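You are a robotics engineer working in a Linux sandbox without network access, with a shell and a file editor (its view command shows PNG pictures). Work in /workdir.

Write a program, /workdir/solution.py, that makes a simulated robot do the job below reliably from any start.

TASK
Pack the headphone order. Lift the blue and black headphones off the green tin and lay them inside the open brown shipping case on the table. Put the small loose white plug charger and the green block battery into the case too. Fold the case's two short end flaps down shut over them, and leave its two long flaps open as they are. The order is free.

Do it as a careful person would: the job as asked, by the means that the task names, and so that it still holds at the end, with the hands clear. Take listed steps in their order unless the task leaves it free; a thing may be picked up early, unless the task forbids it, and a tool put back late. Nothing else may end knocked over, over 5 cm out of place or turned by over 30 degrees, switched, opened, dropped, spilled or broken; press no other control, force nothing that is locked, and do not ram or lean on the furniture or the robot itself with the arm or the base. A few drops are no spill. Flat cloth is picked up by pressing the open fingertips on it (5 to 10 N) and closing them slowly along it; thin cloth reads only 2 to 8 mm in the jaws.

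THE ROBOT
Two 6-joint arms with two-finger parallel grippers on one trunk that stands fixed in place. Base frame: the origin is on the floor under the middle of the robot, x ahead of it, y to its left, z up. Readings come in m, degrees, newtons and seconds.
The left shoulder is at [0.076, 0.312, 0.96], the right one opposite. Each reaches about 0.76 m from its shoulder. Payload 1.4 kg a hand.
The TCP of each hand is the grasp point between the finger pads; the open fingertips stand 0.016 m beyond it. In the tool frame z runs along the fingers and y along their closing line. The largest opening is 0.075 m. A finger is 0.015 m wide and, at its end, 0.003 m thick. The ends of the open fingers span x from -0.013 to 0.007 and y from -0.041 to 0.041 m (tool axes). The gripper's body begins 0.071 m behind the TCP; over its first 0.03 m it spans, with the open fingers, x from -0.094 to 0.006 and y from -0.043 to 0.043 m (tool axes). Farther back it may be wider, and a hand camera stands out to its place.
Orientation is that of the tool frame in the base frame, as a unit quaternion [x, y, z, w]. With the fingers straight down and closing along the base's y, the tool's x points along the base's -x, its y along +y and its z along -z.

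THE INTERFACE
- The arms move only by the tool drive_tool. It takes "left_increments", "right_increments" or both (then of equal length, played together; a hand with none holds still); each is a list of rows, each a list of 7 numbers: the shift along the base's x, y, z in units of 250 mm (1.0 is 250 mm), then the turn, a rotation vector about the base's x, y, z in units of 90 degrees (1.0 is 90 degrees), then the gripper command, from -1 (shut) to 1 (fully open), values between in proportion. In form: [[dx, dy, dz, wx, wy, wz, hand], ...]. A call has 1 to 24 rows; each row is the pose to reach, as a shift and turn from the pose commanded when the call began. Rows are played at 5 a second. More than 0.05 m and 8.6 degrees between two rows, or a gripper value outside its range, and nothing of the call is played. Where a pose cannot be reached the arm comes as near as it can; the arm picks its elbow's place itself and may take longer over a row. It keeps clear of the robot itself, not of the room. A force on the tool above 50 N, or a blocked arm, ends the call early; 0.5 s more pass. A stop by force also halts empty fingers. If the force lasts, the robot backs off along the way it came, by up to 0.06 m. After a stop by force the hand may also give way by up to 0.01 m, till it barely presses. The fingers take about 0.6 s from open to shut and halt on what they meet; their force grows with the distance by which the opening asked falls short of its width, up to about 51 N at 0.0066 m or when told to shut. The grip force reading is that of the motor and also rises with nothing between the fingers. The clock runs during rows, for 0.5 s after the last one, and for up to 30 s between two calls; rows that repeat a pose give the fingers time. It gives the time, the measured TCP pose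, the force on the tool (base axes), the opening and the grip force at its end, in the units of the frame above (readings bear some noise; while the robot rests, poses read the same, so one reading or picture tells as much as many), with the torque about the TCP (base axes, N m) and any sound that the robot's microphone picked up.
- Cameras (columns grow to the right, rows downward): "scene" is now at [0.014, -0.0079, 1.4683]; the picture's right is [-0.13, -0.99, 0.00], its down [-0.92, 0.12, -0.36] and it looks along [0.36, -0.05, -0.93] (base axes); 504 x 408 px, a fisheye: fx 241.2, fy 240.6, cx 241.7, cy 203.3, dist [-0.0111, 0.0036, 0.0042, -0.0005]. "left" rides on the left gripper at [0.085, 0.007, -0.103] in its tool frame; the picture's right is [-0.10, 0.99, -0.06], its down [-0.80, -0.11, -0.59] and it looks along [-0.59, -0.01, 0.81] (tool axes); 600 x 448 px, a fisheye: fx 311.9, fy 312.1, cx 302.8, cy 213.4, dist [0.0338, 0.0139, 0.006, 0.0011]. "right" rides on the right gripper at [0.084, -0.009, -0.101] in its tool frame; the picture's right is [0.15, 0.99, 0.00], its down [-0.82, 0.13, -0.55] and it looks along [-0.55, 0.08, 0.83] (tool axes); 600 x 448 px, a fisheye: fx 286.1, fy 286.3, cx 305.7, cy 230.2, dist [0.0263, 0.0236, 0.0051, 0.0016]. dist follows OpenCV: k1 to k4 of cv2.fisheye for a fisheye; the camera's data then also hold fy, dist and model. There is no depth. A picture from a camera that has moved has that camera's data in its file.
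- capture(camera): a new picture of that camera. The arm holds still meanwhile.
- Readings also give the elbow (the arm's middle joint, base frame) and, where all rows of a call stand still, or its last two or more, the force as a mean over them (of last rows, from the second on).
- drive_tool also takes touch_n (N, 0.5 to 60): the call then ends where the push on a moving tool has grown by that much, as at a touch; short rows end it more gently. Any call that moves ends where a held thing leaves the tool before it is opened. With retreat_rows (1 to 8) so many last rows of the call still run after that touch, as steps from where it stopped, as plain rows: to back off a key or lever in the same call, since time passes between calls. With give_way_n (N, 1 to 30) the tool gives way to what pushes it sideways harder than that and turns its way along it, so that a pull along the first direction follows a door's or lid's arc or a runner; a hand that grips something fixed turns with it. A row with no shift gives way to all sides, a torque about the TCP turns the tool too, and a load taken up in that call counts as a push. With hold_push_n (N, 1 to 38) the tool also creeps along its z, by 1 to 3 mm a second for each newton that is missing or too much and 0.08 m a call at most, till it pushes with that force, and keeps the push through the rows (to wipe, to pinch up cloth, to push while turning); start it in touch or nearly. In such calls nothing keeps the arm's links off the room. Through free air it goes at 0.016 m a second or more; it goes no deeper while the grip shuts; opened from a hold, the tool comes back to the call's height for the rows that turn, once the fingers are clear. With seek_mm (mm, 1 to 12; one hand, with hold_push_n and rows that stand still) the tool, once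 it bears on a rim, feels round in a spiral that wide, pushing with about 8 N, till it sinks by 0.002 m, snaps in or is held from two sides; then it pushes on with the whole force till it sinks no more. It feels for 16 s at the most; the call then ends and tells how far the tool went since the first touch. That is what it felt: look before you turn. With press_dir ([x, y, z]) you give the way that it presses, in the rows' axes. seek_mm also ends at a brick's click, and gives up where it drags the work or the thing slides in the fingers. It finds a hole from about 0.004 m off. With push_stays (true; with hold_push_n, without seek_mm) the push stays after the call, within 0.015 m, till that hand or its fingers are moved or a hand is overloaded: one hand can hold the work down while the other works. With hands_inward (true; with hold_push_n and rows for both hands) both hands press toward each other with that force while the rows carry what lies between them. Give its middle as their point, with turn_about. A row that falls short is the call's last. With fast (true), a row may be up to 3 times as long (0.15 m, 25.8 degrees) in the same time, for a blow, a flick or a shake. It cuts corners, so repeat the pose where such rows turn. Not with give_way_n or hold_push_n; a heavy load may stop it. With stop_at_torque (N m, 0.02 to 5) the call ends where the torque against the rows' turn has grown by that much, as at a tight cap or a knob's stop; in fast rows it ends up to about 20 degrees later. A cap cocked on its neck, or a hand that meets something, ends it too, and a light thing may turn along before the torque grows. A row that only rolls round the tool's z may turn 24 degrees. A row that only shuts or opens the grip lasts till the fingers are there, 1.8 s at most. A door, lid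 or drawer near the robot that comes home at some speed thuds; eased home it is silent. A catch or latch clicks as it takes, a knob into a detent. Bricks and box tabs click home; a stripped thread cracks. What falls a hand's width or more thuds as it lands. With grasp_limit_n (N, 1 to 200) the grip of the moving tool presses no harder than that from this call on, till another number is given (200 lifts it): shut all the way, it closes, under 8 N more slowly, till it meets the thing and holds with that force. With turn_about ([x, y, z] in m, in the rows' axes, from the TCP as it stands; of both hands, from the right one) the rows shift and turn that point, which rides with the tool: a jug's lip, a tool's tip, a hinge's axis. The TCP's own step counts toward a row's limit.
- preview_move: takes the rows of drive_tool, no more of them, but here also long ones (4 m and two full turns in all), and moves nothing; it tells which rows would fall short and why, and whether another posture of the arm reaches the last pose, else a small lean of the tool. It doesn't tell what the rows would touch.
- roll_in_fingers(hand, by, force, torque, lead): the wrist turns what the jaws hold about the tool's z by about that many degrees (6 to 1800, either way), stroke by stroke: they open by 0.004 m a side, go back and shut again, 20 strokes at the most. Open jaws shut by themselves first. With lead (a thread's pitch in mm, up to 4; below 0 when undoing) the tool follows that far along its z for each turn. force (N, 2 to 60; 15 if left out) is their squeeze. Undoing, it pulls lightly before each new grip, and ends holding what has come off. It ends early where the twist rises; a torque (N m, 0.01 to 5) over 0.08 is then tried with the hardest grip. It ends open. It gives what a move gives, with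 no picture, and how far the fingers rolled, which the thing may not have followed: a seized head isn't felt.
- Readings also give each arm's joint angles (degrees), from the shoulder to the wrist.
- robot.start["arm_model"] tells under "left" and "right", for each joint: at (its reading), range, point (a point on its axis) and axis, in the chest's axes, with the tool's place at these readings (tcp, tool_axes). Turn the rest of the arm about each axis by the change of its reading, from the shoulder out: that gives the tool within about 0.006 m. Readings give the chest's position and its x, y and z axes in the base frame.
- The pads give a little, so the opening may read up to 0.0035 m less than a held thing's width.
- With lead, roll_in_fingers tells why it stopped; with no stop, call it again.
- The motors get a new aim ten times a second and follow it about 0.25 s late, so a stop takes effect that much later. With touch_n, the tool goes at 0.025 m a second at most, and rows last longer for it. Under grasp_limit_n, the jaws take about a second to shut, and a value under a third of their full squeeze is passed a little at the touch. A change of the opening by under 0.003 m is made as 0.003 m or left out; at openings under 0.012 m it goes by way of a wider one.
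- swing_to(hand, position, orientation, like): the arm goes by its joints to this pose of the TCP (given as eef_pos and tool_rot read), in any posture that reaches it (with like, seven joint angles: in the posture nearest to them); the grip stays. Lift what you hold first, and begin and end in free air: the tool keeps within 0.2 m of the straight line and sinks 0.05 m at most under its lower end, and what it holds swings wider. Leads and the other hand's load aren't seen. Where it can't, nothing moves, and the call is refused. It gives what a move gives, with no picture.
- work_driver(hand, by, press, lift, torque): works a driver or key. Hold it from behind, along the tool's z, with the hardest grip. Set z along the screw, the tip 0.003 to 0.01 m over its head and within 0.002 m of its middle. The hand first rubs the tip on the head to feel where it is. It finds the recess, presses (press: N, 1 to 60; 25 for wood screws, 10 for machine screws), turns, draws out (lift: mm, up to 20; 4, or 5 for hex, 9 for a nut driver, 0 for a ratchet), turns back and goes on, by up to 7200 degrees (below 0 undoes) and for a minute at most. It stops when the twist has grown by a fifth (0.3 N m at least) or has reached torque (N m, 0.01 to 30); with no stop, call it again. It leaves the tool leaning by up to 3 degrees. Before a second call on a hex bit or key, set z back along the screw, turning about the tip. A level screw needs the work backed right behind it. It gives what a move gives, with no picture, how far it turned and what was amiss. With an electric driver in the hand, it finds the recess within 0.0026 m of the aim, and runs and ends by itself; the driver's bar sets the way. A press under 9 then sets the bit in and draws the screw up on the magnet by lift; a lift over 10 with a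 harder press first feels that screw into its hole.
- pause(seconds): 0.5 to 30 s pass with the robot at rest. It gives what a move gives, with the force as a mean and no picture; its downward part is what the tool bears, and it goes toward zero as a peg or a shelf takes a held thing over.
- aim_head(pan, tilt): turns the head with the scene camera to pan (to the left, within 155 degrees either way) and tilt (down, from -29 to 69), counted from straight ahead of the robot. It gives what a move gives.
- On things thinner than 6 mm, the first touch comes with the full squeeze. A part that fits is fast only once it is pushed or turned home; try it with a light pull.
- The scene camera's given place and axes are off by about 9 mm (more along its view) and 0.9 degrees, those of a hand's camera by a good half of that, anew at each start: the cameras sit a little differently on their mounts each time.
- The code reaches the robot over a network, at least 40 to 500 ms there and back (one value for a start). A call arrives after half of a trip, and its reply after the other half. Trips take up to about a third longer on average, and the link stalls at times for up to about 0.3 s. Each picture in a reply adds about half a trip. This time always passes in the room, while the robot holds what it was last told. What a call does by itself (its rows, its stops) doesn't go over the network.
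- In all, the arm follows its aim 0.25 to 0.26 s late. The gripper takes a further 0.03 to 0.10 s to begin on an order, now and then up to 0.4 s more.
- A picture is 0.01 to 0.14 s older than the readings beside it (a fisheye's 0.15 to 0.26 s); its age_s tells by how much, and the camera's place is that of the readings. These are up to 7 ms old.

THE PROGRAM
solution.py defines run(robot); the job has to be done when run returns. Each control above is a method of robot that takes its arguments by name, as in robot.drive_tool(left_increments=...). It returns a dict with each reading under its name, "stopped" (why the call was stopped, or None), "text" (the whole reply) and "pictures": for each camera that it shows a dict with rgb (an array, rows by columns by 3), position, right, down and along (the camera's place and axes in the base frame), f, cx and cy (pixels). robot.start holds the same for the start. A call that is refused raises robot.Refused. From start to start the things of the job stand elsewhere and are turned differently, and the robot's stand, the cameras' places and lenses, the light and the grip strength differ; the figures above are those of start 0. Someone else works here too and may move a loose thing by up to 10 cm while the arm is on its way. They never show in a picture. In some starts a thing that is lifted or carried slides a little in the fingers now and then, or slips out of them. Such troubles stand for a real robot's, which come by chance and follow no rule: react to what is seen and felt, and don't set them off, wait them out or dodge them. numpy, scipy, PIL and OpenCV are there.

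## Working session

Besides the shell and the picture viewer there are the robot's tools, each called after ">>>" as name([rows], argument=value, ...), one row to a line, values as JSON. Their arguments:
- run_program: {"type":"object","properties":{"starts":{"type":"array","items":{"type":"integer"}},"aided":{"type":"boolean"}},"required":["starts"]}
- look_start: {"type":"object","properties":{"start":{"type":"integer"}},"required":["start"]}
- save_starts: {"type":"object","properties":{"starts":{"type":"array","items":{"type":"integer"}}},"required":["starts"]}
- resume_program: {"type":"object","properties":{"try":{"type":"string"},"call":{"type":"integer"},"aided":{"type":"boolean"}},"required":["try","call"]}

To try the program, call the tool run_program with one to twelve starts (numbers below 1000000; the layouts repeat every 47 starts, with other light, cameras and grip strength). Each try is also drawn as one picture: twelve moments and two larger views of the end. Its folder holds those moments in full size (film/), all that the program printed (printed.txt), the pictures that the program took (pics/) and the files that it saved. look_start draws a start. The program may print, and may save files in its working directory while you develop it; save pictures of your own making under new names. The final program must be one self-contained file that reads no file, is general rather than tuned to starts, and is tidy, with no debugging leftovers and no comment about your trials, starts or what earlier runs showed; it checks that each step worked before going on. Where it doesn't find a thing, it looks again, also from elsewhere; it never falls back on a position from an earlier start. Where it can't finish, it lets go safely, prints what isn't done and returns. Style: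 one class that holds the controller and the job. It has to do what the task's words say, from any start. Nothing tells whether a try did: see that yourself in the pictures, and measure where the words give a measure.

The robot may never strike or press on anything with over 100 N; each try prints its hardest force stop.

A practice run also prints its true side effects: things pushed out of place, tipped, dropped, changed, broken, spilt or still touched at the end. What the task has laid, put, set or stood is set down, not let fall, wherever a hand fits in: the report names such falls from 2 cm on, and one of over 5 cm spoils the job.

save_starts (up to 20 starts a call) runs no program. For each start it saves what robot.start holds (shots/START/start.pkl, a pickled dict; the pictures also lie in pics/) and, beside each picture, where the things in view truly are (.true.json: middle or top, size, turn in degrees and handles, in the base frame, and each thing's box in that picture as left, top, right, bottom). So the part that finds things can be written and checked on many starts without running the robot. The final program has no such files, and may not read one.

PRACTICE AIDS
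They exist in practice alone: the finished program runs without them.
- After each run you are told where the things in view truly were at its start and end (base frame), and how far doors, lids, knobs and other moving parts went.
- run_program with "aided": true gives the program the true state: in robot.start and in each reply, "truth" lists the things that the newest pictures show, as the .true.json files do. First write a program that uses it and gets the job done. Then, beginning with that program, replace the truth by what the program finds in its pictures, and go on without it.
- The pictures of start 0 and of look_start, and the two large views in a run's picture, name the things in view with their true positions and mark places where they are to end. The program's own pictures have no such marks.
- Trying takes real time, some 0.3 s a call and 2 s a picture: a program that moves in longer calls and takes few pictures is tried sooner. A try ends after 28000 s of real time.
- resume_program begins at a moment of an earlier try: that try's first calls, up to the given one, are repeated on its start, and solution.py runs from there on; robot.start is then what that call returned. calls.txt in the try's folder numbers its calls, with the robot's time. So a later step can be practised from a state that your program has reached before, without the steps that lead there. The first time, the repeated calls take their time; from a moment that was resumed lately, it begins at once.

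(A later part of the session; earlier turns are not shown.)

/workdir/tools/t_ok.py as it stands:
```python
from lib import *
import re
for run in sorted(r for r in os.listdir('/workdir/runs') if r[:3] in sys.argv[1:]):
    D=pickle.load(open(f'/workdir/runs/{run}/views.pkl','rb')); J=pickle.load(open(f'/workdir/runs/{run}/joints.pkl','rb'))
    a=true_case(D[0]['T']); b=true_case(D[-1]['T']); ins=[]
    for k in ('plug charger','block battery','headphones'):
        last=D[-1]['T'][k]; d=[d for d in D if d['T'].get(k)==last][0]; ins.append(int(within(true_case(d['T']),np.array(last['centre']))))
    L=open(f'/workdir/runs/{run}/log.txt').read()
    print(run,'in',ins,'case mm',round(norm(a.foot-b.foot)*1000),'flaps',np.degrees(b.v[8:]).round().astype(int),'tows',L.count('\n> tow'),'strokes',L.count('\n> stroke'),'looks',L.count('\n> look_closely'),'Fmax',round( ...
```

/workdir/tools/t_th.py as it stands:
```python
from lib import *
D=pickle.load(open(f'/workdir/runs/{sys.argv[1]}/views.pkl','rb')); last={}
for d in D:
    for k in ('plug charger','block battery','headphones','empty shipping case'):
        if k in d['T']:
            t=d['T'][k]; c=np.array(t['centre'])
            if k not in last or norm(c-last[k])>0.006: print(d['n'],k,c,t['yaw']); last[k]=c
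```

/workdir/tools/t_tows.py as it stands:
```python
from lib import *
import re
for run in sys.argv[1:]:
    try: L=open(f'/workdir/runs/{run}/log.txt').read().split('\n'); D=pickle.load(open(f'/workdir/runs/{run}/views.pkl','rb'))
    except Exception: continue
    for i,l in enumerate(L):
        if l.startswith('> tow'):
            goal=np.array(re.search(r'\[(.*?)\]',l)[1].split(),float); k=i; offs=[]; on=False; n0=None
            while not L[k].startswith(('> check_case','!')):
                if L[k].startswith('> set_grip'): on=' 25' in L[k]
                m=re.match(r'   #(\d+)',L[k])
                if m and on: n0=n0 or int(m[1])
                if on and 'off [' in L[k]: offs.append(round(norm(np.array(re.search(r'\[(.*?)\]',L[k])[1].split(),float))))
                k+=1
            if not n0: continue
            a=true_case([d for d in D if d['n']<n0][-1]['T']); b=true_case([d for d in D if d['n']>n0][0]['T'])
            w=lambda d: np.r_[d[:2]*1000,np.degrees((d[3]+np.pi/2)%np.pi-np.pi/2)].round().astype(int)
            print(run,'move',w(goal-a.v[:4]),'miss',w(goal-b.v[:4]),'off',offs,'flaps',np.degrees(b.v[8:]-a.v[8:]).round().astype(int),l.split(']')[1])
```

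```bash
cd /workdir; ls; cat build.sh; wc -l src/*.py; (cd tools; python t_ok.py 044; python t_tows.py 044_start118; python t_th.py 044_start118)
```

```text
build.sh
carry.pkl
final_v1.py
final_v2.py
pics
runs
shots
solution.py
src
src_bak_026
src_bak_040
start0
tools
view
#!/bin/sh
cd /workdir
if [ "$1" = final ]; then cat src/[a-l]_*.py > solution.py; else cat src/[a-l]_*.py src/dev.py > solution.py; fi
python -c "import ast;ast.parse(open('solution.py').read())" && wc -l solution.py
   109 src/a_kin.py
   208 src/b_geom.py
   394 src/c_case.py
    65 src/d_shapes.py
    87 src/dev.py
   143 src/e_plan.py
   151 src/f_flap.py
    44 src/g_table.py
   295 src/h_find.py
   357 src/k_control.py
   343 src/l_job.py
    37 src/probe1.py
    46 src/probe2.py
    20 src/probe3.py
    11 src/probe4.py
    14 src/probe5.py
    12 src/probe6.py
    45 src/probe_base.py
  2381 total
044_start109 in [1, 1, 1] case mm 1 flaps [-90  46 -90  45] tows 0 strokes 2 looks 9 Fmax 15 takes ['0.4', '0.8', '2.3'] cpu 40.0
044_start111 in [1, 1, 1] case mm 3 flaps [-90  46 -90  46] tows 0 strokes 3 looks 7 Fmax 17 takes ['0.3', '0.6', '3.9'] cpu 32.5
044_start113 in [1, 1, 1] case mm 1 flaps [-90  46 -90  46] tows 0 strokes 2 looks 7 Fmax 14 takes ['0.1', '0.3', '0.2'] cpu 33.7
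044_start116 in [1, 1, 1] case mm 0 flaps [-90  46 -90  46] tows 0 strokes 3 looks 7 Fmax 14 takes ['0.3', '0.9', '2.1'] cpu 35.0
044_start118 in [1, 1, 1] case mm 31 flaps [-90  46 -90  46] tows 0 strokes 6 looks 14 Fmax 16 takes ['2.4', '0.0', '0.3', '0.6', '2.7'] cpu 53.7
044_start120 in [1, 1, 1] case mm 4 flaps [-90  46 -90  46] tows 2 strokes 2 looks 10 Fmax 12 takes ['2.6', '1.7', '1.8'] cpu 49.2
5 plug charger [ 0.445 -0.38   0.717] -134.0
5 block battery [ 0.39  -0.288  0.729] -9.0
5 headphones [0.597 0.22  0.791] -90.0
5 empty shipping case [ 0.457 -0.085  0.758] 85.0
69 block battery [ 0.365 -0.334  0.729] -45.0
88 block battery [ 0.447 -0.095  0.873] 116.0
98 block battery [ 0.449 -0.094  0.734] 117.0
139 plug charger [ 0.49  -0.032  0.858] -99.0
149 plug charger [ 0.488 -0.036  0.722] -100.0
172 headphones [ 0.466 -0.086  0.9  ] 158.0
184 plug charger [ 0.478 -0.033  0.722] -108.0
184 headphones [ 0.43  -0.095  0.746] 162.0
239 empty shipping case [ 0.461 -0.09   0.758] 85.0
251 plug charger [ 0.49  -0.036  0.722] -109.0
251 block battery [ 0.46  -0.099  0.734] 116.0
251 headphones [ 0.441 -0.097  0.746] 161.0
251 empty shipping case [ 0.469 -0.09   0.758] 84.0
263 plug charger [ 0.501 -0.038  0.722] -109.0
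263 block battery [ 0.471 -0.101  0.734] 116.0
263 headphones [ 0.452 -0.1    0.746] 161.0
263 empty shipping case [ 0.48  -0.092  0.758] 84.0
275 plug charger [ 0.507 -0.041  0.722] -110.0
287 block battery [ 0.477 -0.105  0.734] 115.0
287 headphones [ 0.458 -0.103  0.746] 160.0
287 empty shipping case [ 0.486 -0.096  0.758] 83.0
```

```bash
cd /workdir; cat src/l_job.py
```

```text
    # ------------------------------------------------------------ sliding the case
    def surroundings(self, case):
        return self.obstacles(case) + self.tin + [table_box(case.table + 0.03)]

    def best_tow(self, case, goal, bent=None, angle=None):
        plans = [Rec(cost=np.inf)]
        for hand in HANDS:
            for index in (0, 2) if bent is None else [bent]:
                if case.flaps[index].angle > BENT - 0.4:
                    plan = plan_tow(self.base(hand), case, index, goal, self.surroundings(case), angle)
                    plans.append(Rec(**vars(plan), hand=hand, index=index))
        return min(plans, key=lambda plan: plan.cost)

    def tow(self, goal, bent=None, angle=None):
        """Slides the case to a goal by a short flap, or by a given flap that is bent toward an angle on the way."""
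        plan = self.best_tow(self.case, goal, bent, angle)
        if plan.cost > 4:
            raise Setback("no hand can take the case by its flap")
        hand = plan.hand
        self.use(hand, TOW_OPENING)
        self.follow(hand, self.approach(hand, plan.way[0], 0.05), SLOW)
        self.set_grip(hand, 0.0, 25)
        try:
            if self.opening(hand) < 0.0008:
                raise Setback("the fingers missed the flap")
            self.haul(hand, plan.way)
            self.move_case(with_flap(slid(self.case, goal), plan.index, plan.angle))
        finally:
            self.set_grip(hand, TOW_OPENING)
            self.check_case(touched=True)

    def bring_within_reach(self, cost_at, **choice):
        """Slides the case to where a step costs clearly less; tells whether there is such a place."""
        outside = [box for thing in self.things.values() if not within(self.case, thing.middle) for box in thing.boxes]
        boxes = outside + self.tin + TRUNK + keep_out(self.table)
        goals = tow_goals(self.case, self.home, self.table, boxes, **choice)
        costs = [cost_at(slid(self.case, goal)) + 6 * remoteness(goal - self.case.v[:4]) for goal in goals]
        wanted = min(cost_at(self.case) - 0.5, WORKABLE)
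        for k in np.argsort(costs)[:4]:
            if costs[k] < wanted and self.best_tow(self.case, goals[k]).cost < 3:
                self.tow(goals[k])
                return True
        return False

    def out_of_place(self):
        return remoteness(self.home - self.case.v[:4])

    def return_case(self):
        """Slides the case back to its place; a case that lags behind the hand is aimed beyond it."""
        for slack, beyond in ((0.015, 0), (0.02, 0.6), (0.025, 0.9)):
            miss = self.home - self.case.v[:4]
            if remoteness(miss) > slack:
                self.tow(self.home + miss * min(beyond, 0.03 / remoteness(miss)))
        if self.out_of_place() > 0.035:
            raise Setback("the case is not back in its place")

    # ------------------------------------------------------------ packing
    def round_about(self, thing, case):
        """The boxes that a hand with a thing keeps clear of, and those that it may come close to."""
        return case_boxes(case) + self.obstacles(case, thing.name), self.tin + [table_box(case.table - 0.005)]

    def transfer(self, hand, thing, grip, across, case, kept_free=(), hold=None):
        boxes, grounds = self.round_about(thing, case)
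        kept_free = [box for other in kept_free for box in carried(other, self.case, case).boxes]
        plan = plan_transfer(self.base(hand), thing, grip, across, case, boxes, grounds, kept_free, hold)
        return Rec(**vars(plan), hand=hand)

    def best_transfer(self, name, case, kept_free=()):
        thing = self.things[name]
        plans = [self.transfer(hand, thing, grip, grip.across + half_turn, case, kept_free)
                 for hand in HANDS if norm(thing.middle - TURRET[hand]) < 0.82
                 for grip in thing.grips for half_turn in (0, np.pi)]
        return min(plans, key=lambda plan: plan.cost, default=Rec(cost=np.inf))

    def room_for_headphones(self, name):
        """The headphones as they are to lie in the case, if they are to go in after this thing."""
        if name == "headphones" or "headphones" not in self.things or self.is_packed("headphones"):
            return []
        plan = self.best_transfer("headphones", self.case)
        return [plan.laid] if plan.cost < HOPELESS else []

    def is_packed(self, name):
        return name in self.things and within(self.case, self.things[name].middle)

    def plan_packing(self, name):
        """A plan to pack a thing; the case is first slid into reach, or back out of the arm's way, if need be."""
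        def cost_at(case):
            return self.best_transfer(name, case, kept_free).cost

        def out_of_the_way(case):
            return clearance(self.base(unhindered.hand), unhindered.take, unhindered.wide, case_boxes(case)) > 0.012

        kept_free = self.room_for_headphones(name)
        plan = self.best_transfer(name, self.case, kept_free)
        if plan.cost > 5:
            if not self.bring_within_reach(cost_at) and plan.cost > WORKABLE:
                unhindered = self.best_transfer(name, make_case(np.r_[self.case.v[:6], np.zeros(6)]))
                if unhindered.cost < WORKABLE and self.bring_within_reach(cost_at, farther=0.12, suits=out_of_the_way):
                    self.locate(name)
            plan = self.best_transfer(name, self.case, self.room_for_headphones(name))
        if plan.cost > WORKABLE:
            raise Setback(f"the {name} cannot be got at")
        return plan

    def last_look(self, plan):
        """How far the place to grip lies from where it was found, across the sight of the hand just before it."""
        thing, view = plan.thing, classify(self.photograph(plan.hand), self.case)
        freedom, sight = np.array([0.02, 0.02, 0.008, 0.35, 0.03]), unit(plan.grip.point - view.p)
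        seen = fit_thing(thing.name, [view], self.case, thing.stance, thing.u, freedom)
        shift = min((grip.point - plan.grip.point for grip in seen.grips), key=norm)
        shift -= (shift @ sight) * sight
        if seen.quality > 0.45 and norm(shift) < 0.018:
            return shift * [1, 1, 0.5]
        if shown(view, plan.grip.point, 0.02) < 0.3 or any(norm(thing.middle - p) < 0.01 for p in self.doubted):
            return np.zeros(3)
        self.doubted.append(thing.middle)
        raise Setback(f"the {thing.name} cannot be seen where expected")

    def seize(self, plan):
        def brushing(q):
            middles, radii = arm_balls(self.base(hand), q, plan.wide)
            gap = (box_distance(middles, case_boxes(self.case)) - radii)[..., FINGERS:].min(-1)
            return 12 * np.maximum(0.012 - gap, 0)

        hand, name = plan.hand, plan.thing.name
        self.use(hand, plan.wide)
        p, R, _ = forward(self.base(hand), self.approach(hand, plan.take, 0.065))
        way = reach_toward(self.base(hand), p + self.last_look(plan), R, brushing)
        self.arrive(hand, way, name in BLOCKS)
        self.held, plan.take = plan, way[-1]
        del self.things[name]
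        self.set_grip(hand, 0.0, GRIP_FORCE[name])
        if not self.holds():
            self.missed.append(plan.thing.middle)
            raise Setback(f"the fingers missed the {name}")

    def take(self, plan):
        """Lifts a thing; a block that could only be gripped askew is first slid to a better place."""
        if plan.thing.name in BLOCKS and norm(plan.hold[1:3]) > 0.36:
            shift = plan_shift(self.base(plan.hand), plan, self.table, *self.round_about(plan.thing, self.case))
            if shift.cost < plan.cost + 0.5:
                self.seize(plan)
                self.arrive(plan.hand, shift.way, to_rest=True)
                self.let_go(shift.laid)
                plan = self.plan_packing(self.locate(plan.thing.name).name)
        self.seize(plan)
        lift = self.way_out(plan.hand, plan.take)
        if plan.thing.name in BLOCKS:
            self.carry_inward(plan, lift)
        else:
            self.follow(plan.hand, lift, SLOW)
        self.check_hold()

    def carry_inward(self, plan, lift):
        """Begins a lift and goes on to above the case, keeping the held block away from the table's edges."""
        def toll(q):
            middles, radii = arm_balls(self.base(hand), q, self.opening(hand), plan.load)
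            gap, height = (box_distance(middles, boxes) - radii).min(-1), (middles[..., 2] - radii).min(-1)
            return (1 + np.exp((0.055 - gap) / 0.012) + np.exp((self.case.table + 0.1 - height) / 0.03)
                    + 60 * brink(self.table, middles[..., 0, :]) * ~within(self.case, middles[..., 0, :]))

        hand, boxes = plan.hand, self.room(0)
        onward = self.route(hand, lift[-1], self.way_out(hand, plan.lay)[-1])
        way = np.vstack([lift[:2], improve_path(np.vstack([lift[2:], onward]), toll)])
        self.follow(hand, way[:6], SLOW)
        self.check_hold()
        self.follow(hand, way[6:], STEADY)

    def holds(self):
        return self.opening(self.held.hand) > 0.008

    def check_hold(self):
        if not self.holds():
            raise Setback(f"the {self.held.thing.name} is not in the fingers")

    def let_go(self, thing):
        """Frees what is held, which then lies as this thing."""
        hand = self.held.hand
        self.set_grip(hand, max(self.opening(hand), self.held.grip.width) + RELEASE)
        self.things[thing.name], self.last_places[thing.name] = thing, thing.middle
        self.located.discard(thing.name)
        self.fallen.discard(thing.name)
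        self.held, self.views = None, []
        self.back_off(hand)

    def set_down(self, posture, thing):
        self.arrive(self.held.hand, self.approach(self.held.hand, posture, 0.035), thing.name in BLOCKS)
        self.check_hold()
        self.let_go(thing)

    def pack(self, name):
        """Lays a thing in the case; one that has slipped is taken up again, wherever it has landed."""
        if self.held:
            held = self.held
            plan = self.transfer(held.hand, held.thing, held.grip, held.across, self.case,
                                 self.room_for_headphones(name), held.hold)
            if plan.cost < 8:
                held.lay, held.laid = plan.lay, plan.laid
            else:
                self.put_back()
        if not self.held and name not in self.located:
            self.locate(name)
        if not self.held and (name in self.fallen or not self.is_packed(name)):
            self.take(self.plan_packing(name))
        if self.held:
            self.set_down(self.held.lay, self.held.laid)
            if not within(self.case, self.locate(name).middle):
                raise Setback(f"the {name} is not in the case")

    def put_back(self):
        if self.held:
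            self.set_down(self.held.take, self.held.thing)

    # ------------------------------------------------------------ folding
    def best_stroke(self, case, index):
        boxes = self.surroundings(case) + case_boxes(case, index)
        plans = [Rec(**vars(plan_stroke(self.base(hand), case, index, boxes)), hand=hand) for hand in HANDS]
        return min(plans, key=lambda plan: plan.cost)

    def is_last(self, index):
        """Whether no other flap is left to slide the case by."""
        return self.case.flaps[2 - index].angle < BENT

    def stroke(self, index):
        """Pushes a flap with the shut fingers, as far as they can follow it; tells whether the case slid instead."""
        plan = self.best_stroke(self.case, index)
        if plan.cost > 1.8 and not self.is_last(index):
            self.bring_within_reach(lambda case: self.best_stroke(case, index).cost)
            plan = self.best_stroke(self.case, index)
        if plan.cost > HOPELESS:
            raise Setback("a flap is out of reach")
        hand, done, slides = plan.hand, 0, False
        self.use(hand, 0.0)
        self.follow(hand, self.approach(hand, plan.way[0], 0.035), SLOW)
        try:
            while done < len(plan.way) - 1 and not slides:
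                self.follow(hand, plan.way[done + 1:done + 4], SLOW if done + 4 < len(plan.way) else CREEP)
                done = min(done + 3, len(plan.way) - 1)
                self.case = with_flap(self.case, index, max(plan.angles[done], SHUT))
                slides = plan.angles[done] > BENT - 0.6 and self.case_has_moved()
            self.follow(hand, plan.way[done::-1][:3 + 2 * slides], SLOW)
            self.case = with_flap(self.case, index, max(plan.angles[max(done - 3 * slides, 1)], SHUT))
        finally:
            self.check_case(touched=True)
        return slides

    def bend(self, index):
        """Grips a flap that is too stiff to be pushed over, and turns it in till a push bears down on it."""
        if self.best_tow(self.case, self.home, index, SHUT).cost < 2:
            return self.tow(self.home, index, SHUT)
        if not self.is_last(index):
            self.bring_within_reach(lambda case: self.best_tow(case, case.v[:4], index, SHUT).cost)
        self.tow(self.case.v[:4], index, SHUT)

    def fold(self, index):
        for strokes in range(7):
            if self.case.flaps[index].angle < SHUT + 0.03 + 0.015 * strokes:
                return
            if strokes and self.is_last(index) and self.case.flaps[index].angle > BENT - 0.4:
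                self.attempt(self.return_case, tries=1)
            if self.stroke(index) and self.case.flaps[index].angle > BENT:
                self.bend(index)
        raise Setback("a flap does not shut")

    def leave_as_found(self):
        """Puts right, by the long flaps, what has been brushed or shaken: their angles and the case's place."""
        for index in (1, 3, 1, 3):
            move = self.home, index, self.first_angles[index]
            if self.swung(index) > 0.12 or self.out_of_place() > 0.035:
                if self.best_tow(self.case, *move).cost < 4:
                    self.tow(*move)

    def swung(self, index):
        return abs(self.case.flaps[index].angle - self.first_angles[index])

    # ------------------------------------------------------------ the job
    def recover(self):
        """Gets the arms clear after a setback, and looks at the case anew."""
        self.state = self.robot.pause(seconds=1.0)
        for hand in HANDS:
            if self.strain(hand) > 0.03:
                self.follow(hand, [self.posture(hand)], SLOW)
        if self.held:
            self.set_grip(self.held.hand, 0.0, GRIP_FORCE[self.held.thing.name])
            if not self.holds():
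                name, place = self.held.thing.name, self.read_pose(self.held.hand)[0]
                if place[2] > self.held.laid.middle[2] + 0.025:
                    self.fallen.add(name)
                self.last_places[name], self.held = np.r_[place[:2], self.case.table + 0.02], None
        self.views, self.located = [], set()
        if self.home is not None:
            if not self.held or self.case_has_moved():
                self.check_case()
        elif self.case:
            for hand in HANDS:
                self.park(hand)

    def attempt(self, step, *arguments, tries=5):
        """Whether a step worked within some tries."""
        for k in range(tries):
            try:
                if k:
                    self.recover()
                step(*arguments)
                return True
            except (Setback, ValueError) as setback:
                print(f"Setback: {setback}.")
        return False

    def work(self):
        """Does the job; gives what is not done."""
        if not self.attempt(self.survey, tries=2):
            return ["finding the case", "packing", "folding the flaps"]
        for name in GRIP_FORCE:
            self.attempt(self.locate, name, tries=1)
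        undone = []
        for name in GRIP_FORCE:
            if not self.attempt(self.pack, name, tries=7) and not self.is_packed(name):
                undone.append(f"packing the {name}")
                if not self.attempt(self.put_back, tries=2):
                    return undone + [f"setting the {name} down", "all that follows"]
        if undone:
            self.attempt(self.return_case, tries=2)
            return undone + ["folding the flaps"]
        near, far = sorted((0, 2), key=lambda index: norm(self.case.flaps[index].hinge))
        done = {"folding the far flap": self.attempt(self.fold, far, tries=3)}
        self.attempt(self.return_case, tries=3)
        done["folding the near flap"] = self.attempt(self.fold, near, tries=3)
        self.attempt(self.leave_as_found, tries=2)
        done["leaving the long flaps as they were"] = max(self.swung(1), self.swung(3)) < 0.17
        done["leaving the case in its place"] = self.out_of_place() < 0.05
        return [label for label in done if not done[label]]

    def run(self):
        undone = self.work()
        if self.case and not all([self.attempt(self.park, hand, tries=2) for hand in HANDS]):
            undone.append("getting the hands clear")
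        print("Not done: " + ", ".join(undone) + "." if undone else "The order is packed and the end flaps are shut.")


def run(robot):
    Packer(robot).run()
```

```bash
cd /workdir; ls runs | tail -8; ls runs/044_start118; grep -n "" runs/044_start118/log.txt | tail -70 | cut -c1-220
```

```text
043_start97
043_start99
044_start109
044_start111
044_start113
044_start116
044_start118
044_start120
calls.txt
film
film.png
joints.pkl
log.txt
pics
printed.txt
solution.py
views.pkl
910:   #270 left 19 t 605.8 [0.4441, -0.0254, 0.831] F [0.1, -0.7, 6.9] open 0.0 0.0  
911:      off [-3. -2. 18.]
912:   #271 left 6 t 607.9 [0.4415, -0.0235, 0.8327] F [0.0, 0.0, -1.1] open 0.0 0.0  
913:      off [ 8. -2. -6.]
914:> check_case
915:   #272 left 10 t 610.7 [0.4387, -0.0203, 0.8883] F [3.5, -2.0, -1.9] open 0.0 0.0  
916:      off [ -2.   3. -16.]
917:> travel left [ 1.309 -0.611  1.484  1.431  0.     0.   ]
918:   #273 left 23 t 616.5 [0.1064, 0.4619, 1.1911] F [-1.8, 1.4, 5.2] open 0.0 0.0  
919:      off [0. 3. 4.]
920:> photograph scene
921:   #275 capture scene
922:< stroke False 0.7s
923:> stroke 0
924:> best_stroke {v=[ 0.486 -0.094  0.709  1.445  0.28   0.225  0.102  0.113 -1.461  0.796 -1.549  0.86 ]} 0
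925:< best_stroke {hand=left cost=0.038} 0.2s
926:> approach left [-0.625  0.821  1.204  0.796 -0.254  0.132] 0.035
927:> travel left [-0.625  0.791  0.968  1.061 -0.254  0.132]
928:   #276 left 22 t 623.9 [0.4372, -0.0136, 0.9294] F [-3.2, 2.9, 0.0] open 0.0 0.2  
929:      off [-0.  6.  5.]
930:> case_has_moved
931:> photograph scene
932:   #278 capture scene
933:< case_has_moved False 0.1s
934:   #279 left 5 t 627.6 [0.4398, -0.0165, 0.8964] F [3.1, -1.9, 2.2] open 0.0 0.1  
935:      off [2. 3. 8.]
936:> settle left [-0.625  0.795  1.105  0.921 -0.254  0.132]
937:   #280 left 1 t 628.6 [0.4378, -0.0172, 0.8902] F [-2.2, 1.2, -0.3] open 0.0 0.1  
938:      off [0. 2. 2.]
939:< approach <(4, 6)> 0.1s
940:   #281 left 5 t 630.5 [0.4398, -0.0185, 0.8564] F [0.1, -0.5, 2.8] open 0.0 0.1  
941:      off [2. 1. 4.]
942:   #282 left 18 t 634.9 [0.4572, -0.0245, 0.8317] F [3.1, -1.5, 7.5] open 0.0 0.0  
943:      off [-2. -2. 18.]
944:   #283 left 3 t 636.3 [0.4568, -0.0235, 0.8375] F [0.1, -1.3, -0.3] open 0.0 0.1  
945:      off [-2. -1. -2.]
946:> check_case
947:   #284 left 9 t 638.9 [0.4537, -0.0215, 0.8952] F [-0.5, 1.0, -2.9] open 0.0 0.1  
948:      off [ -3.   2. -14.]
949:> travel left [ 1.309 -0.611  1.484  1.431  0.     0.   ]
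950:   #285 left 23 t 644.4 [0.1073, 0.4626, 1.1921] F [3.4, -0.4, 3.4] open 0.0 0.0  
951:      off [1. 4. 5.]
952:> photograph scene
953:   #287 capture scene
954:< stroke False 0.7s
955:> leave_as_found
956:> swung 1
957:< swung 0.019 0.0s
958:> out_of_place
959:< out_of_place 0.033 0.0s
960:> swung 3
961:< swung 0.069 0.0s
962:> out_of_place
963:< out_of_place 0.033 0.0s
964:> swung 1
965:< swung 0.019 0.0s
966:> out_of_place
967:< out_of_place 0.033 0.0s
968:> swung 3
969:< swung 0.069 0.0s
970:> out_of_place
971:< out_of_place 0.033 0.0s
972:> swung 1
973:< swung 0.019 0.0s
974:> swung 3
975:< swung 0.069 0.0s
976:> out_of_place
977:< out_of_place 0.033 0.0s
978:< work () 53.3s
979:cpu 53.730625366 MB 498.69140625
```

```bash
cd /workdir; cat src/k_control.py
```

```text
# ---------------------------------------------------------------- the robot and the job
PARK = {"left": np.radians([75, -35, 85, 82, 0, 0]), "right": np.radians([-75, -35, 85, 82, 0, 0])}
HEAD_POSES = [(0, 52), (15, 55), (-15, 55), (0, 62), (0, 45), (30, 52), (-30, 52)]
FAST, STEADY, SLOW, CREEP = 0.04, 0.022, 0.009, 0.004
TOW_LIFT, WRIST_GIVE = 0.008, np.array([0, 0, 0, 0.22, 0.22, 0.22])
GRIP_FORCE = {"battery": 35, "charger": 35, "headphones": 45}


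class Setback(Exception):
    """A step did not go as planned."""


class Packer:
    def __init__(self, robot):
        self.robot, self.state = robot, robot.start
        self.rng = np.random.default_rng(0)
        self.aim = {hand: self.read_joints(hand) for hand in HANDS}
        self.trim = {hand: np.zeros(6) for hand in HANDS}
        self.grip = dict.fromkeys(HANDS, FULL_OPENING)
        self.calibration = {"scene": np.zeros(6), "left": np.zeros(15), "right": np.zeros(15)}
        self.casts = {camera: [colour_cast(p["rgb"])] for camera, p in robot.start["pictures"].items()}
        self.mounts = {hand: self.mount_of(hand, read_picture(robot.start["pictures"][hand])) for hand in HANDS}
        self.head_poses = iter(HEAD_POSES)
        self.case = self.home = self.first_angles = self.table = self.held = None
        self.things, self.last_places, self.located, self.fallen = {}, {}, set(), set()
        self.views, self.tin, self.doubted, self.missed = [], [], [], []

    # ------------------------------------------------------------ moving
    def read_pose(self, hand):
        return np.array(self.state[hand + "_eef_pos"]), Rotation.from_quat(self.state[hand + "_tool_rot"]).as_matrix()

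    def opening(self, hand):
        return self.state[hand + "_opening"]

    def load(self, hand):
        return self.held.load if self.held and self.held.hand == hand else None

    def base(self, hand):
        return TURRET[hand] + self.calibration[hand][6:9]

    def read_joints(self, hand):
        return inverse(TURRET[hand], *self.read_pose(hand))[0]

    def posture(self, hand):
        return self.read_joints(hand) + self.calibration[hand][:6]

    def strain(self, hand):
        """How far the soft arm is held off its aim."""
        return apart(self.aim[hand], self.read_joints(hand))

    def play(self, hand, joints, **options):
        """Drives the tool through the poses of some joint readings, one to a row."""
        for first in range(0, len(joints), 24):
            q = np.vstack([self.aim[hand], joints[first:first + 24]])
            p, R, _ = forward(TURRET[hand], q)
            grip = np.full(len(q), 2 * self.grip[hand] / FULL_OPENING - 1)
            rows = np.c_[(p - p[0]) / 0.25, rotvec(R @ R[0].T) / (np.pi / 2), grip][1:]
            try:
                self.state = self.robot.drive_tool(**{hand + "_increments": rows.tolist()}, **options)
            except self.robot.Refused as refusal:
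                raise Setback(f"a move of the {hand} arm was refused: {refusal}") from None
            stopped, short = self.state["stopped"], re.search(r"out of reach.*?row (\d+)", self.state["text"])
            self.aim[hand] = self.read_joints(hand) if stopped else q[int(short[1]) if short else -1]
            if stopped or norm(self.aim[hand] - q[-1]) > 0.03 or self.strain(hand) > 0.065:
                self.trim[hand] = np.zeros(6)
                raise Setback(stopped or f"the {hand} arm fell short")

    def follow(self, hand, postures, speed):
        """Moves through true postures, by at most speed metres a row."""
        goals = np.asarray(postures) - self.calibration[hand][:6] + self.trim[hand]
        corners = np.vstack([self.aim[hand], goals.clip(JOINT_LOW - JOINT_RESERVE, JOINT_HIGH + JOINT_RESERVE)])
        q = np.vstack([joint_steps(a, b, 0.001) for a, b in zip(corners, corners[1:])])
        p, R, _ = forward(TURRET[hand], q)
        turns = np.maximum(norm(rotvec(R[1:] @ np.swapaxes(R[:-1], 1, 2))), 0.7 * np.abs(np.diff(q, axis=0)).max(1))
        rows = np.r_[0, np.cumsum(np.maximum(norm(np.diff(p, axis=0)) / speed, turns / min(5 * speed, 0.13)))]
        marks = np.linspace(0, rows[-1], int(rows[-1]) + 2)[1:]
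        self.play(hand, q[np.minimum(np.searchsorted(rows, marks), len(q) - 1)])

    def settle(self, hand, posture):
        """Takes up what the soft joints have left of the way to a posture, unless something holds the arm off it."""
        for _ in range(2):
            left = apart(posture, self.posture(hand))
            if left < 0.003 or self.strain(hand) + 0.7 * left > 0.05:
                break
            self.trim[hand] = np.clip(self.trim[hand] + 0.7 * (posture - self.posture(hand)), -0.04, 0.04)
            self.follow(hand, [posture], SLOW)

    def raised(self, hand, way, height):
        p, R, _ = forward(self.base(hand), way)
        return reach_toward(self.base(hand), p + height * UP, R)

    def arrive(self, hand, way, to_rest=False):
        """Goes to the end of a way; with to_rest, the soft arm then rests the fingertips or their load there."""
        self.follow(hand, way, SLOW)
        in_free_air = self.trim[hand]
        self.settle(hand, way[-1])
        if to_rest:
            self.follow(hand, self.raised(hand, way[-1:], -0.012), CREEP)
        self.trim[hand] = in_free_air

    def haul(self, hand, way):
        """Follows a way against a drag, and then eases the arm.

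        The aim runs ahead by as much as the soft wrist gives. It waits for a hand that lags, since the
        stiff joints would else press what is hauled onto the table, where it sticks.
        """
        in_free_air, ahead = self.trim[hand], 0
        try:
            for posture in np.vstack([self.raised(hand, way[1:], TOW_LIFT), way[-1], way[-1]]):
                for _ in range(4):
                    self.trim[hand] = in_free_air + ahead
                    self.follow(hand, [posture], SLOW)
                    ahead = np.clip(ahead + 0.8 * (posture - self.posture(hand)), -WRIST_GIVE, WRIST_GIVE)
                    if apart(posture, self.posture(hand)) < TOW_LIFT + 0.005:
                        break
        finally:
            self.trim[hand] = in_free_air
            self.follow(hand, [self.posture(hand)], CREEP)

    def set_grip(self, hand, opening, force=30):
        self.grip[hand] = min(opening, FULL_OPENING)
        self.play(hand, [self.aim[hand]] * 3, grasp_limit_n=force)

    def obstacles(self, case, without=None):
        """Boxes round the trunk, the rack and the things to be packed, as they lie with the case at some place."""
        things = [carried(thing, self.case, case) for name, thing in self.things.items() if name != without]
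        return TRUNK + keep_out(self.table) + [box for thing in things for box in thing.boxes]

    def room(self, over_table):
        return self.obstacles(self.case) + self.tin + case_boxes(self.case) + [table_box(self.case.table + over_table)]

    def route(self, hand, start, goal):
        """A way through free air, high over the table."""
        load = self.load(hand)
        for margin in (0.035, 0.02) if load is None else (0.06, 0.035, 0.02):
            way = plan_path(self.base(hand), start, goal, self.opening(hand), self.room(0.06), load, margin)
            if way is not None:
                return way[1:]
        raise Setback(f"there is no free way for the {hand} arm")

    def travel(self, hand, goal):
        self.trim[hand] = np.zeros(6)
        self.follow(hand, self.route(hand, self.posture(hand), goal), FAST if self.load(hand) is None else STEADY)

    def way_out(self, hand, posture):
        inside = within(self.case, forward(self.base(hand), posture)[0])
        height = self.case.rim + 0.03 if inside else self.case.table + 0.10
        return withdraw(self.base(hand), posture, self.opening(hand), self.room(0), self.load(hand), height)

    def back_off(self, hand):
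        if clearance(self.base(hand), self.posture(hand), self.opening(hand), self.room(0.06), self.load(hand)) < 0.025:
            self.follow(hand, self.way_out(hand, self.posture(hand)), SLOW)

    def approach(self, hand, posture, distance):
        """Comes to rest at a distance before a posture in a tight place; gives the rest of the way."""
        way = self.way_out(hand, posture)
        places = forward(self.base(hand), way)[0]
        stop = np.argmin(np.abs(norm(places - places[0]) - distance))
        self.travel(hand, way[-1])
        if self.case_has_moved():
            raise Setback("the case has been moved")
        self.follow(hand, way[stop:][::-1], SLOW)
        self.settle(hand, way[stop])
        return way[stop::-1]

    def park(self, hand):
        """Puts an arm aside. It hardly sags there, so its readings tell what is commanded, also after a stop."""
        if np.abs(self.posture(hand) - PARK[hand]).max() > 0.2:
            self.back_off(hand)
            self.travel(hand, PARK[hand])
            if self.strain(hand) > 0.012:
                self.aim[hand] = self.read_joints(hand)

    def use(self, hand, opening):
        """Gets a hand ready in free air, with the other arm out of its way."""
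        self.park(HANDS[hand == "left"])
        self.back_off(hand)
        if self.grip[hand] != opening:
            self.set_grip(hand, opening, 15)

    def rise(self, hand):
        """Lifts a hand straight up, tilting it as far as its reach asks for, and parks it."""
        p, R = self.read_pose(hand)
        tilts = turn(np.outer(np.linspace(0, 1.3, 100), heading(self.posture(hand)[0] - np.pi / 2))) @ R
        way = []
        for height in np.arange(p[2] + 0.015, 1.15, 0.015):
            q, room = inverse(TURRET[hand], np.r_[p[:2], height], tilts)
            way.append(q[np.argmax(np.minimum(room, 0))])
        self.follow(hand, way + [PARK[hand]], STEADY)

    # ------------------------------------------------------------ seeing
    def mount_of(self, hand, view):
        p, R = self.read_pose(hand)
        return Rec(lens=view.lens, p=(view.p - p) @ R, R=R.T @ view.R)

    def photograph(self, camera):
        self.state = self.robot.pause(seconds=0.5)
        view = read_picture(self.robot.capture(camera=camera)["pictures"][camera])
        self.casts[camera].append(colour_cast(view.rgb))
        casts = np.array(self.casts[camera])
        warmth = casts[:, 0] - casts[:, 2]
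        develop(view, np.median(casts[warmth < warmth.min() + 0.12], 0))
        view.camera, view.slack = camera, np.zeros(6)
        if camera == "scene":
            view.read, view.free = Rec(p=view.p, R=view.R), free_sight(view.lens)
        else:
            view.read, view.free = self.mounts[camera], self.past_fingers(camera, self.opening(camera))
            view.q = self.read_joints(camera)
        return place_view(view, self.calibration)

    def past_fingers(self, hand, opening):
        mount = shifted(self.mounts[hand], self.calibration[hand][9:])
        return free_sight(mount.lens, mount, opening, 10)

    def viewpoint(self, hand, target, distance, slant=0.0, extent=0.0, past=(), unlike=()):
        """The best posture to see round a target from a distance and slant, past some boxes and unlike some views."""
        base, mount = self.base(hand), self.mounts[hand]
        q = self.rng.uniform(*np.radians([[-35, -35, 33, -20, -45, -110], [35, 80, 150, 82, 45, 110]]), (30000, 6))
        q[:, 0] += np.arctan2(*(target - base)[1::-1])
        p, R, _ = forward(base, q)
        eye, axes = p + R @ mount.p, R @ mount.R
        aimed = (unit(target - eye) * (axes @ unit([0, -0.22, 1]))).sum(1) > np.cos(0.36)
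        near = norm((p - base)[:, :2]) < max(norm((target - base)[:2]) + 0.03, 0.4)
        index = np.flatnonzero(aimed & near & (p[:, 1] * np.sign(base[1]) > -0.2))
        index = index[clearance(base, q[index], FULL_OPENING, self.room(0.06)) > 0.04]
        if not len(index):
            return Rec(cost=np.inf)
        q, eye, axes, points = q[index], eye[index, None], axes[index], target + SPACE * extent
        seen = sample(self.past_fingers(hand, FULL_OPENING), to_pixels(mount.lens, (points - eye) @ axes))
        ray = target - eye[:, 0]
        cost = 10 * np.abs(norm(ray) - distance) + (2.5 + 5 * slant) * np.abs(unit(ray)[:, 2] + np.cos(slant))
        cost -= 5 * (seen * ~hidden(eye, points, past)).mean(1)
        cost += np.any(extent) * norm((q - self.posture(hand)) * JOINT_LEVER)
        for view in unlike:
            cost += 1.5 * np.exp(-(norm(unit(ray) - unit(target - view.p)) / 0.35) ** 2)
        return Rec(hand=hand, posture=q[cost.argmin()], cost=cost.min())

    def look_from(self, viewpoint):
        if viewpoint.cost == np.inf:
            raise Setback("no camera can be aimed there")
        self.use(viewpoint.hand, FULL_OPENING)
        self.travel(viewpoint.hand, viewpoint.posture)
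        return self.photograph(viewpoint.hand)

    def first_sight(self):
        """A head picture that shows the case, and the case in it."""
        for pan, tilt in self.head_poses:
            self.state = self.robot.aim_head(pan=pan, tilt=tilt)
            scene = self.photograph("scene")
            case, quality = search_case(scene)
            if quality > 0.72:
                return scene, case
        raise Setback("the case is not to be seen")

    def survey(self):
        """Finds the case and the table, and calibrates the arms and cameras on them."""
        if self.case is None:
            for hand in HANDS:
                self.rise(hand)
        self.calibration = {camera: 0 * x for camera, x in self.calibration.items()}
        scene, case = self.first_sight()
        self.case = case_at_height(case, scene.p, 0.85)
        self.table = find_table([scene], self.case)
        scene.match = match_case(scene, case, 3)
        views, tips = [scene], {}
        for hand in HANDS:
            pictures = [self.robot.start["pictures"][hand]["rgb"]]
            for distance in (0.55, 0.42, 0.35):
                view = self.look_from(self.viewpoint(hand, self.case.foot + 0.06 * UP, distance, unlike=views[-1:]))
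                pictures.append(view.rgb)
                tips[hand] = view.read, find_fingertips(view.read, pictures)
                cases = [self.case] if views[1:] else [case_at_height(case, scene.p, z) for z in (0.70, 0.76, 0.82)]
                options = [(place_by_case(view, c, 0.03, 0.07), c) for c in cases]
                best, self.case = max(options, key=lambda o: agreement(match_case(*o, 3)) - norm(o[0].p - view.p))
                view.match = match_case(best, self.case, 3)
                views.append(view)
                self.case, self.calibration = adjust(views, [], tips, self.case, self.calibration)
                self.case = scan_flaps(views, self.case, -15)
                self.table = find_table([scene], self.case)
                for seen in views:
                    seen.match = match_case(seen, self.case, 3)
        prints = [table_print(view, self.case) for view in views]
        links = [(a, b, *match_print(a, b, prints[i], prints[k]))
                 for i, a in enumerate(views) for k, b in enumerate(views[:i])]
        for _ in range(2):
            self.case, self.calibration = adjust(views, links, tips, self.case, self.calibration)
        if np.mean([agreement(match_case(view, self.case, 3)) for view in views]) < 0.55:
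            self.case = case_at_height(case, scene.p, 0.85)
            raise Setback("the cameras do not agree on the case")
        self.table, self.home, self.first_angles = find_table(views, self.case), self.case.v[:4], self.case.v[8:]
        self.views = [classify(view, self.case) for view in views]

    def refit_case(self, scene):
        freedom = [0.05, 0.05, 0, 0.2, 0, 0, 0, 0, 0.2, 0, 0.2, 0]
        searches = (8, 5, 3, 3), (30, 20, 14, 8, 8, 5, 3, 3)
        return max((fit_case([scene], self.case, freedom, reaches) for reaches in searches), key=lambda fit: fit[1])

    def case_has_moved(self):
        """Whether a look past the arm shows the case elsewhere."""
        scene = self.photograph("scene")
        case, quality = self.refit_case(scene)
        better = quality > agreement(match_case(scene, self.case, 3)) + 0.12
        return bool(better and remoteness(case.v[:4] - self.case.v[:4]) > 0.015)

    def check_case(self, touched=False):
        """Brings the case's place and its flaps' angles up to date, with both arms out of the picture."""
        for hand in HANDS:
            self.park(hand)
        scene = self.photograph("scene")
        case, quality = self.refit_case(scene)
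        if quality < 0.7:
            case, quality = max((case, quality), search_case(scene, self.case), key=lambda fit: fit[1])
        if quality < 0.45:
            raise Setback("the case is not to be seen")
        if not touched and remoteness(case.v[:4] - self.case.v[:4]) > 0.03:
            self.home = self.home + case.v[:4] - self.case.v[:4]
        long_flaps_free = [0.01, 0.01, 0, 0.03, 0, 0, 0, 0, 0, 0.3, 0, 0.3]
        self.move_case(fit_case([scene], scan_flaps([scene], case), long_flaps_free, (8, 8, 5, 5, 3, 3))[0])
        self.views = [classify(scene, self.case)]

    def move_case(self, case):
        self.things = {name: carried(thing, self.case, case) for name, thing in self.things.items()}
        self.last_places.update({name: thing.middle for name, thing in self.things.items()})
        self.case = case

    def look_closely(self, name, target):
        """Adds a close picture of a place to the views."""
        unlike = [view for view in self.views[-3:] if norm(view.p - target) < CLOSE]
        options = [self.viewpoint(hand, target, 0.22 + 2 * EXTENT[name][0], SLANT[name],
                                  EXTENT[name] + [0.025, 0.025, 0], case_boxes(self.case), unlike) for hand in HANDS]
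        view = self.look_from(min(options, key=lambda option: option.cost))
        self.views = self.views[-13:] + [classify(view, self.case)]

    def locate(self, name):
        """Looks for a thing, first where it was last, till close pictures show it well enough."""
        tried = []
        for looks in range(14):
            thing = find_thing(name, self.views, self.case, self.table, self.missed)
            inside = thing.quality > 0 and within(self.case, thing.middle)
            wanted = SURE - 0.003 * looks + (0 if inside else 0.18 * 0.6 ** looks)
            if thing.quality > wanted and thing.close >= (1 if inside and name not in self.fallen else 2):
                self.things[name], self.last_places[name] = thing, thing.middle
                self.located.add(name)
                if name == "headphones" and thing.v[2] > self.case.table + 0.03:
                    self.tin = [tin_box(thing)]
                return thing
            if not looks and name in self.last_places and thing.quality < SURE + 0.1:
                tried.append(self.last_places[name])
            elif thing.quality > SURE or thing.quality > FAIR and looks % (2 if thing.close < 2 else 4) == 0:
                tried.append(thing.middle)
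            else:
                near = self.last_places.get(name, self.case.foot)
                tried.append(least_seen(self.views, self.case, self.table, near, tried))
            self.look_closely(name, tried[-1])
        raise Setback(f"the {name} cannot be found")
```

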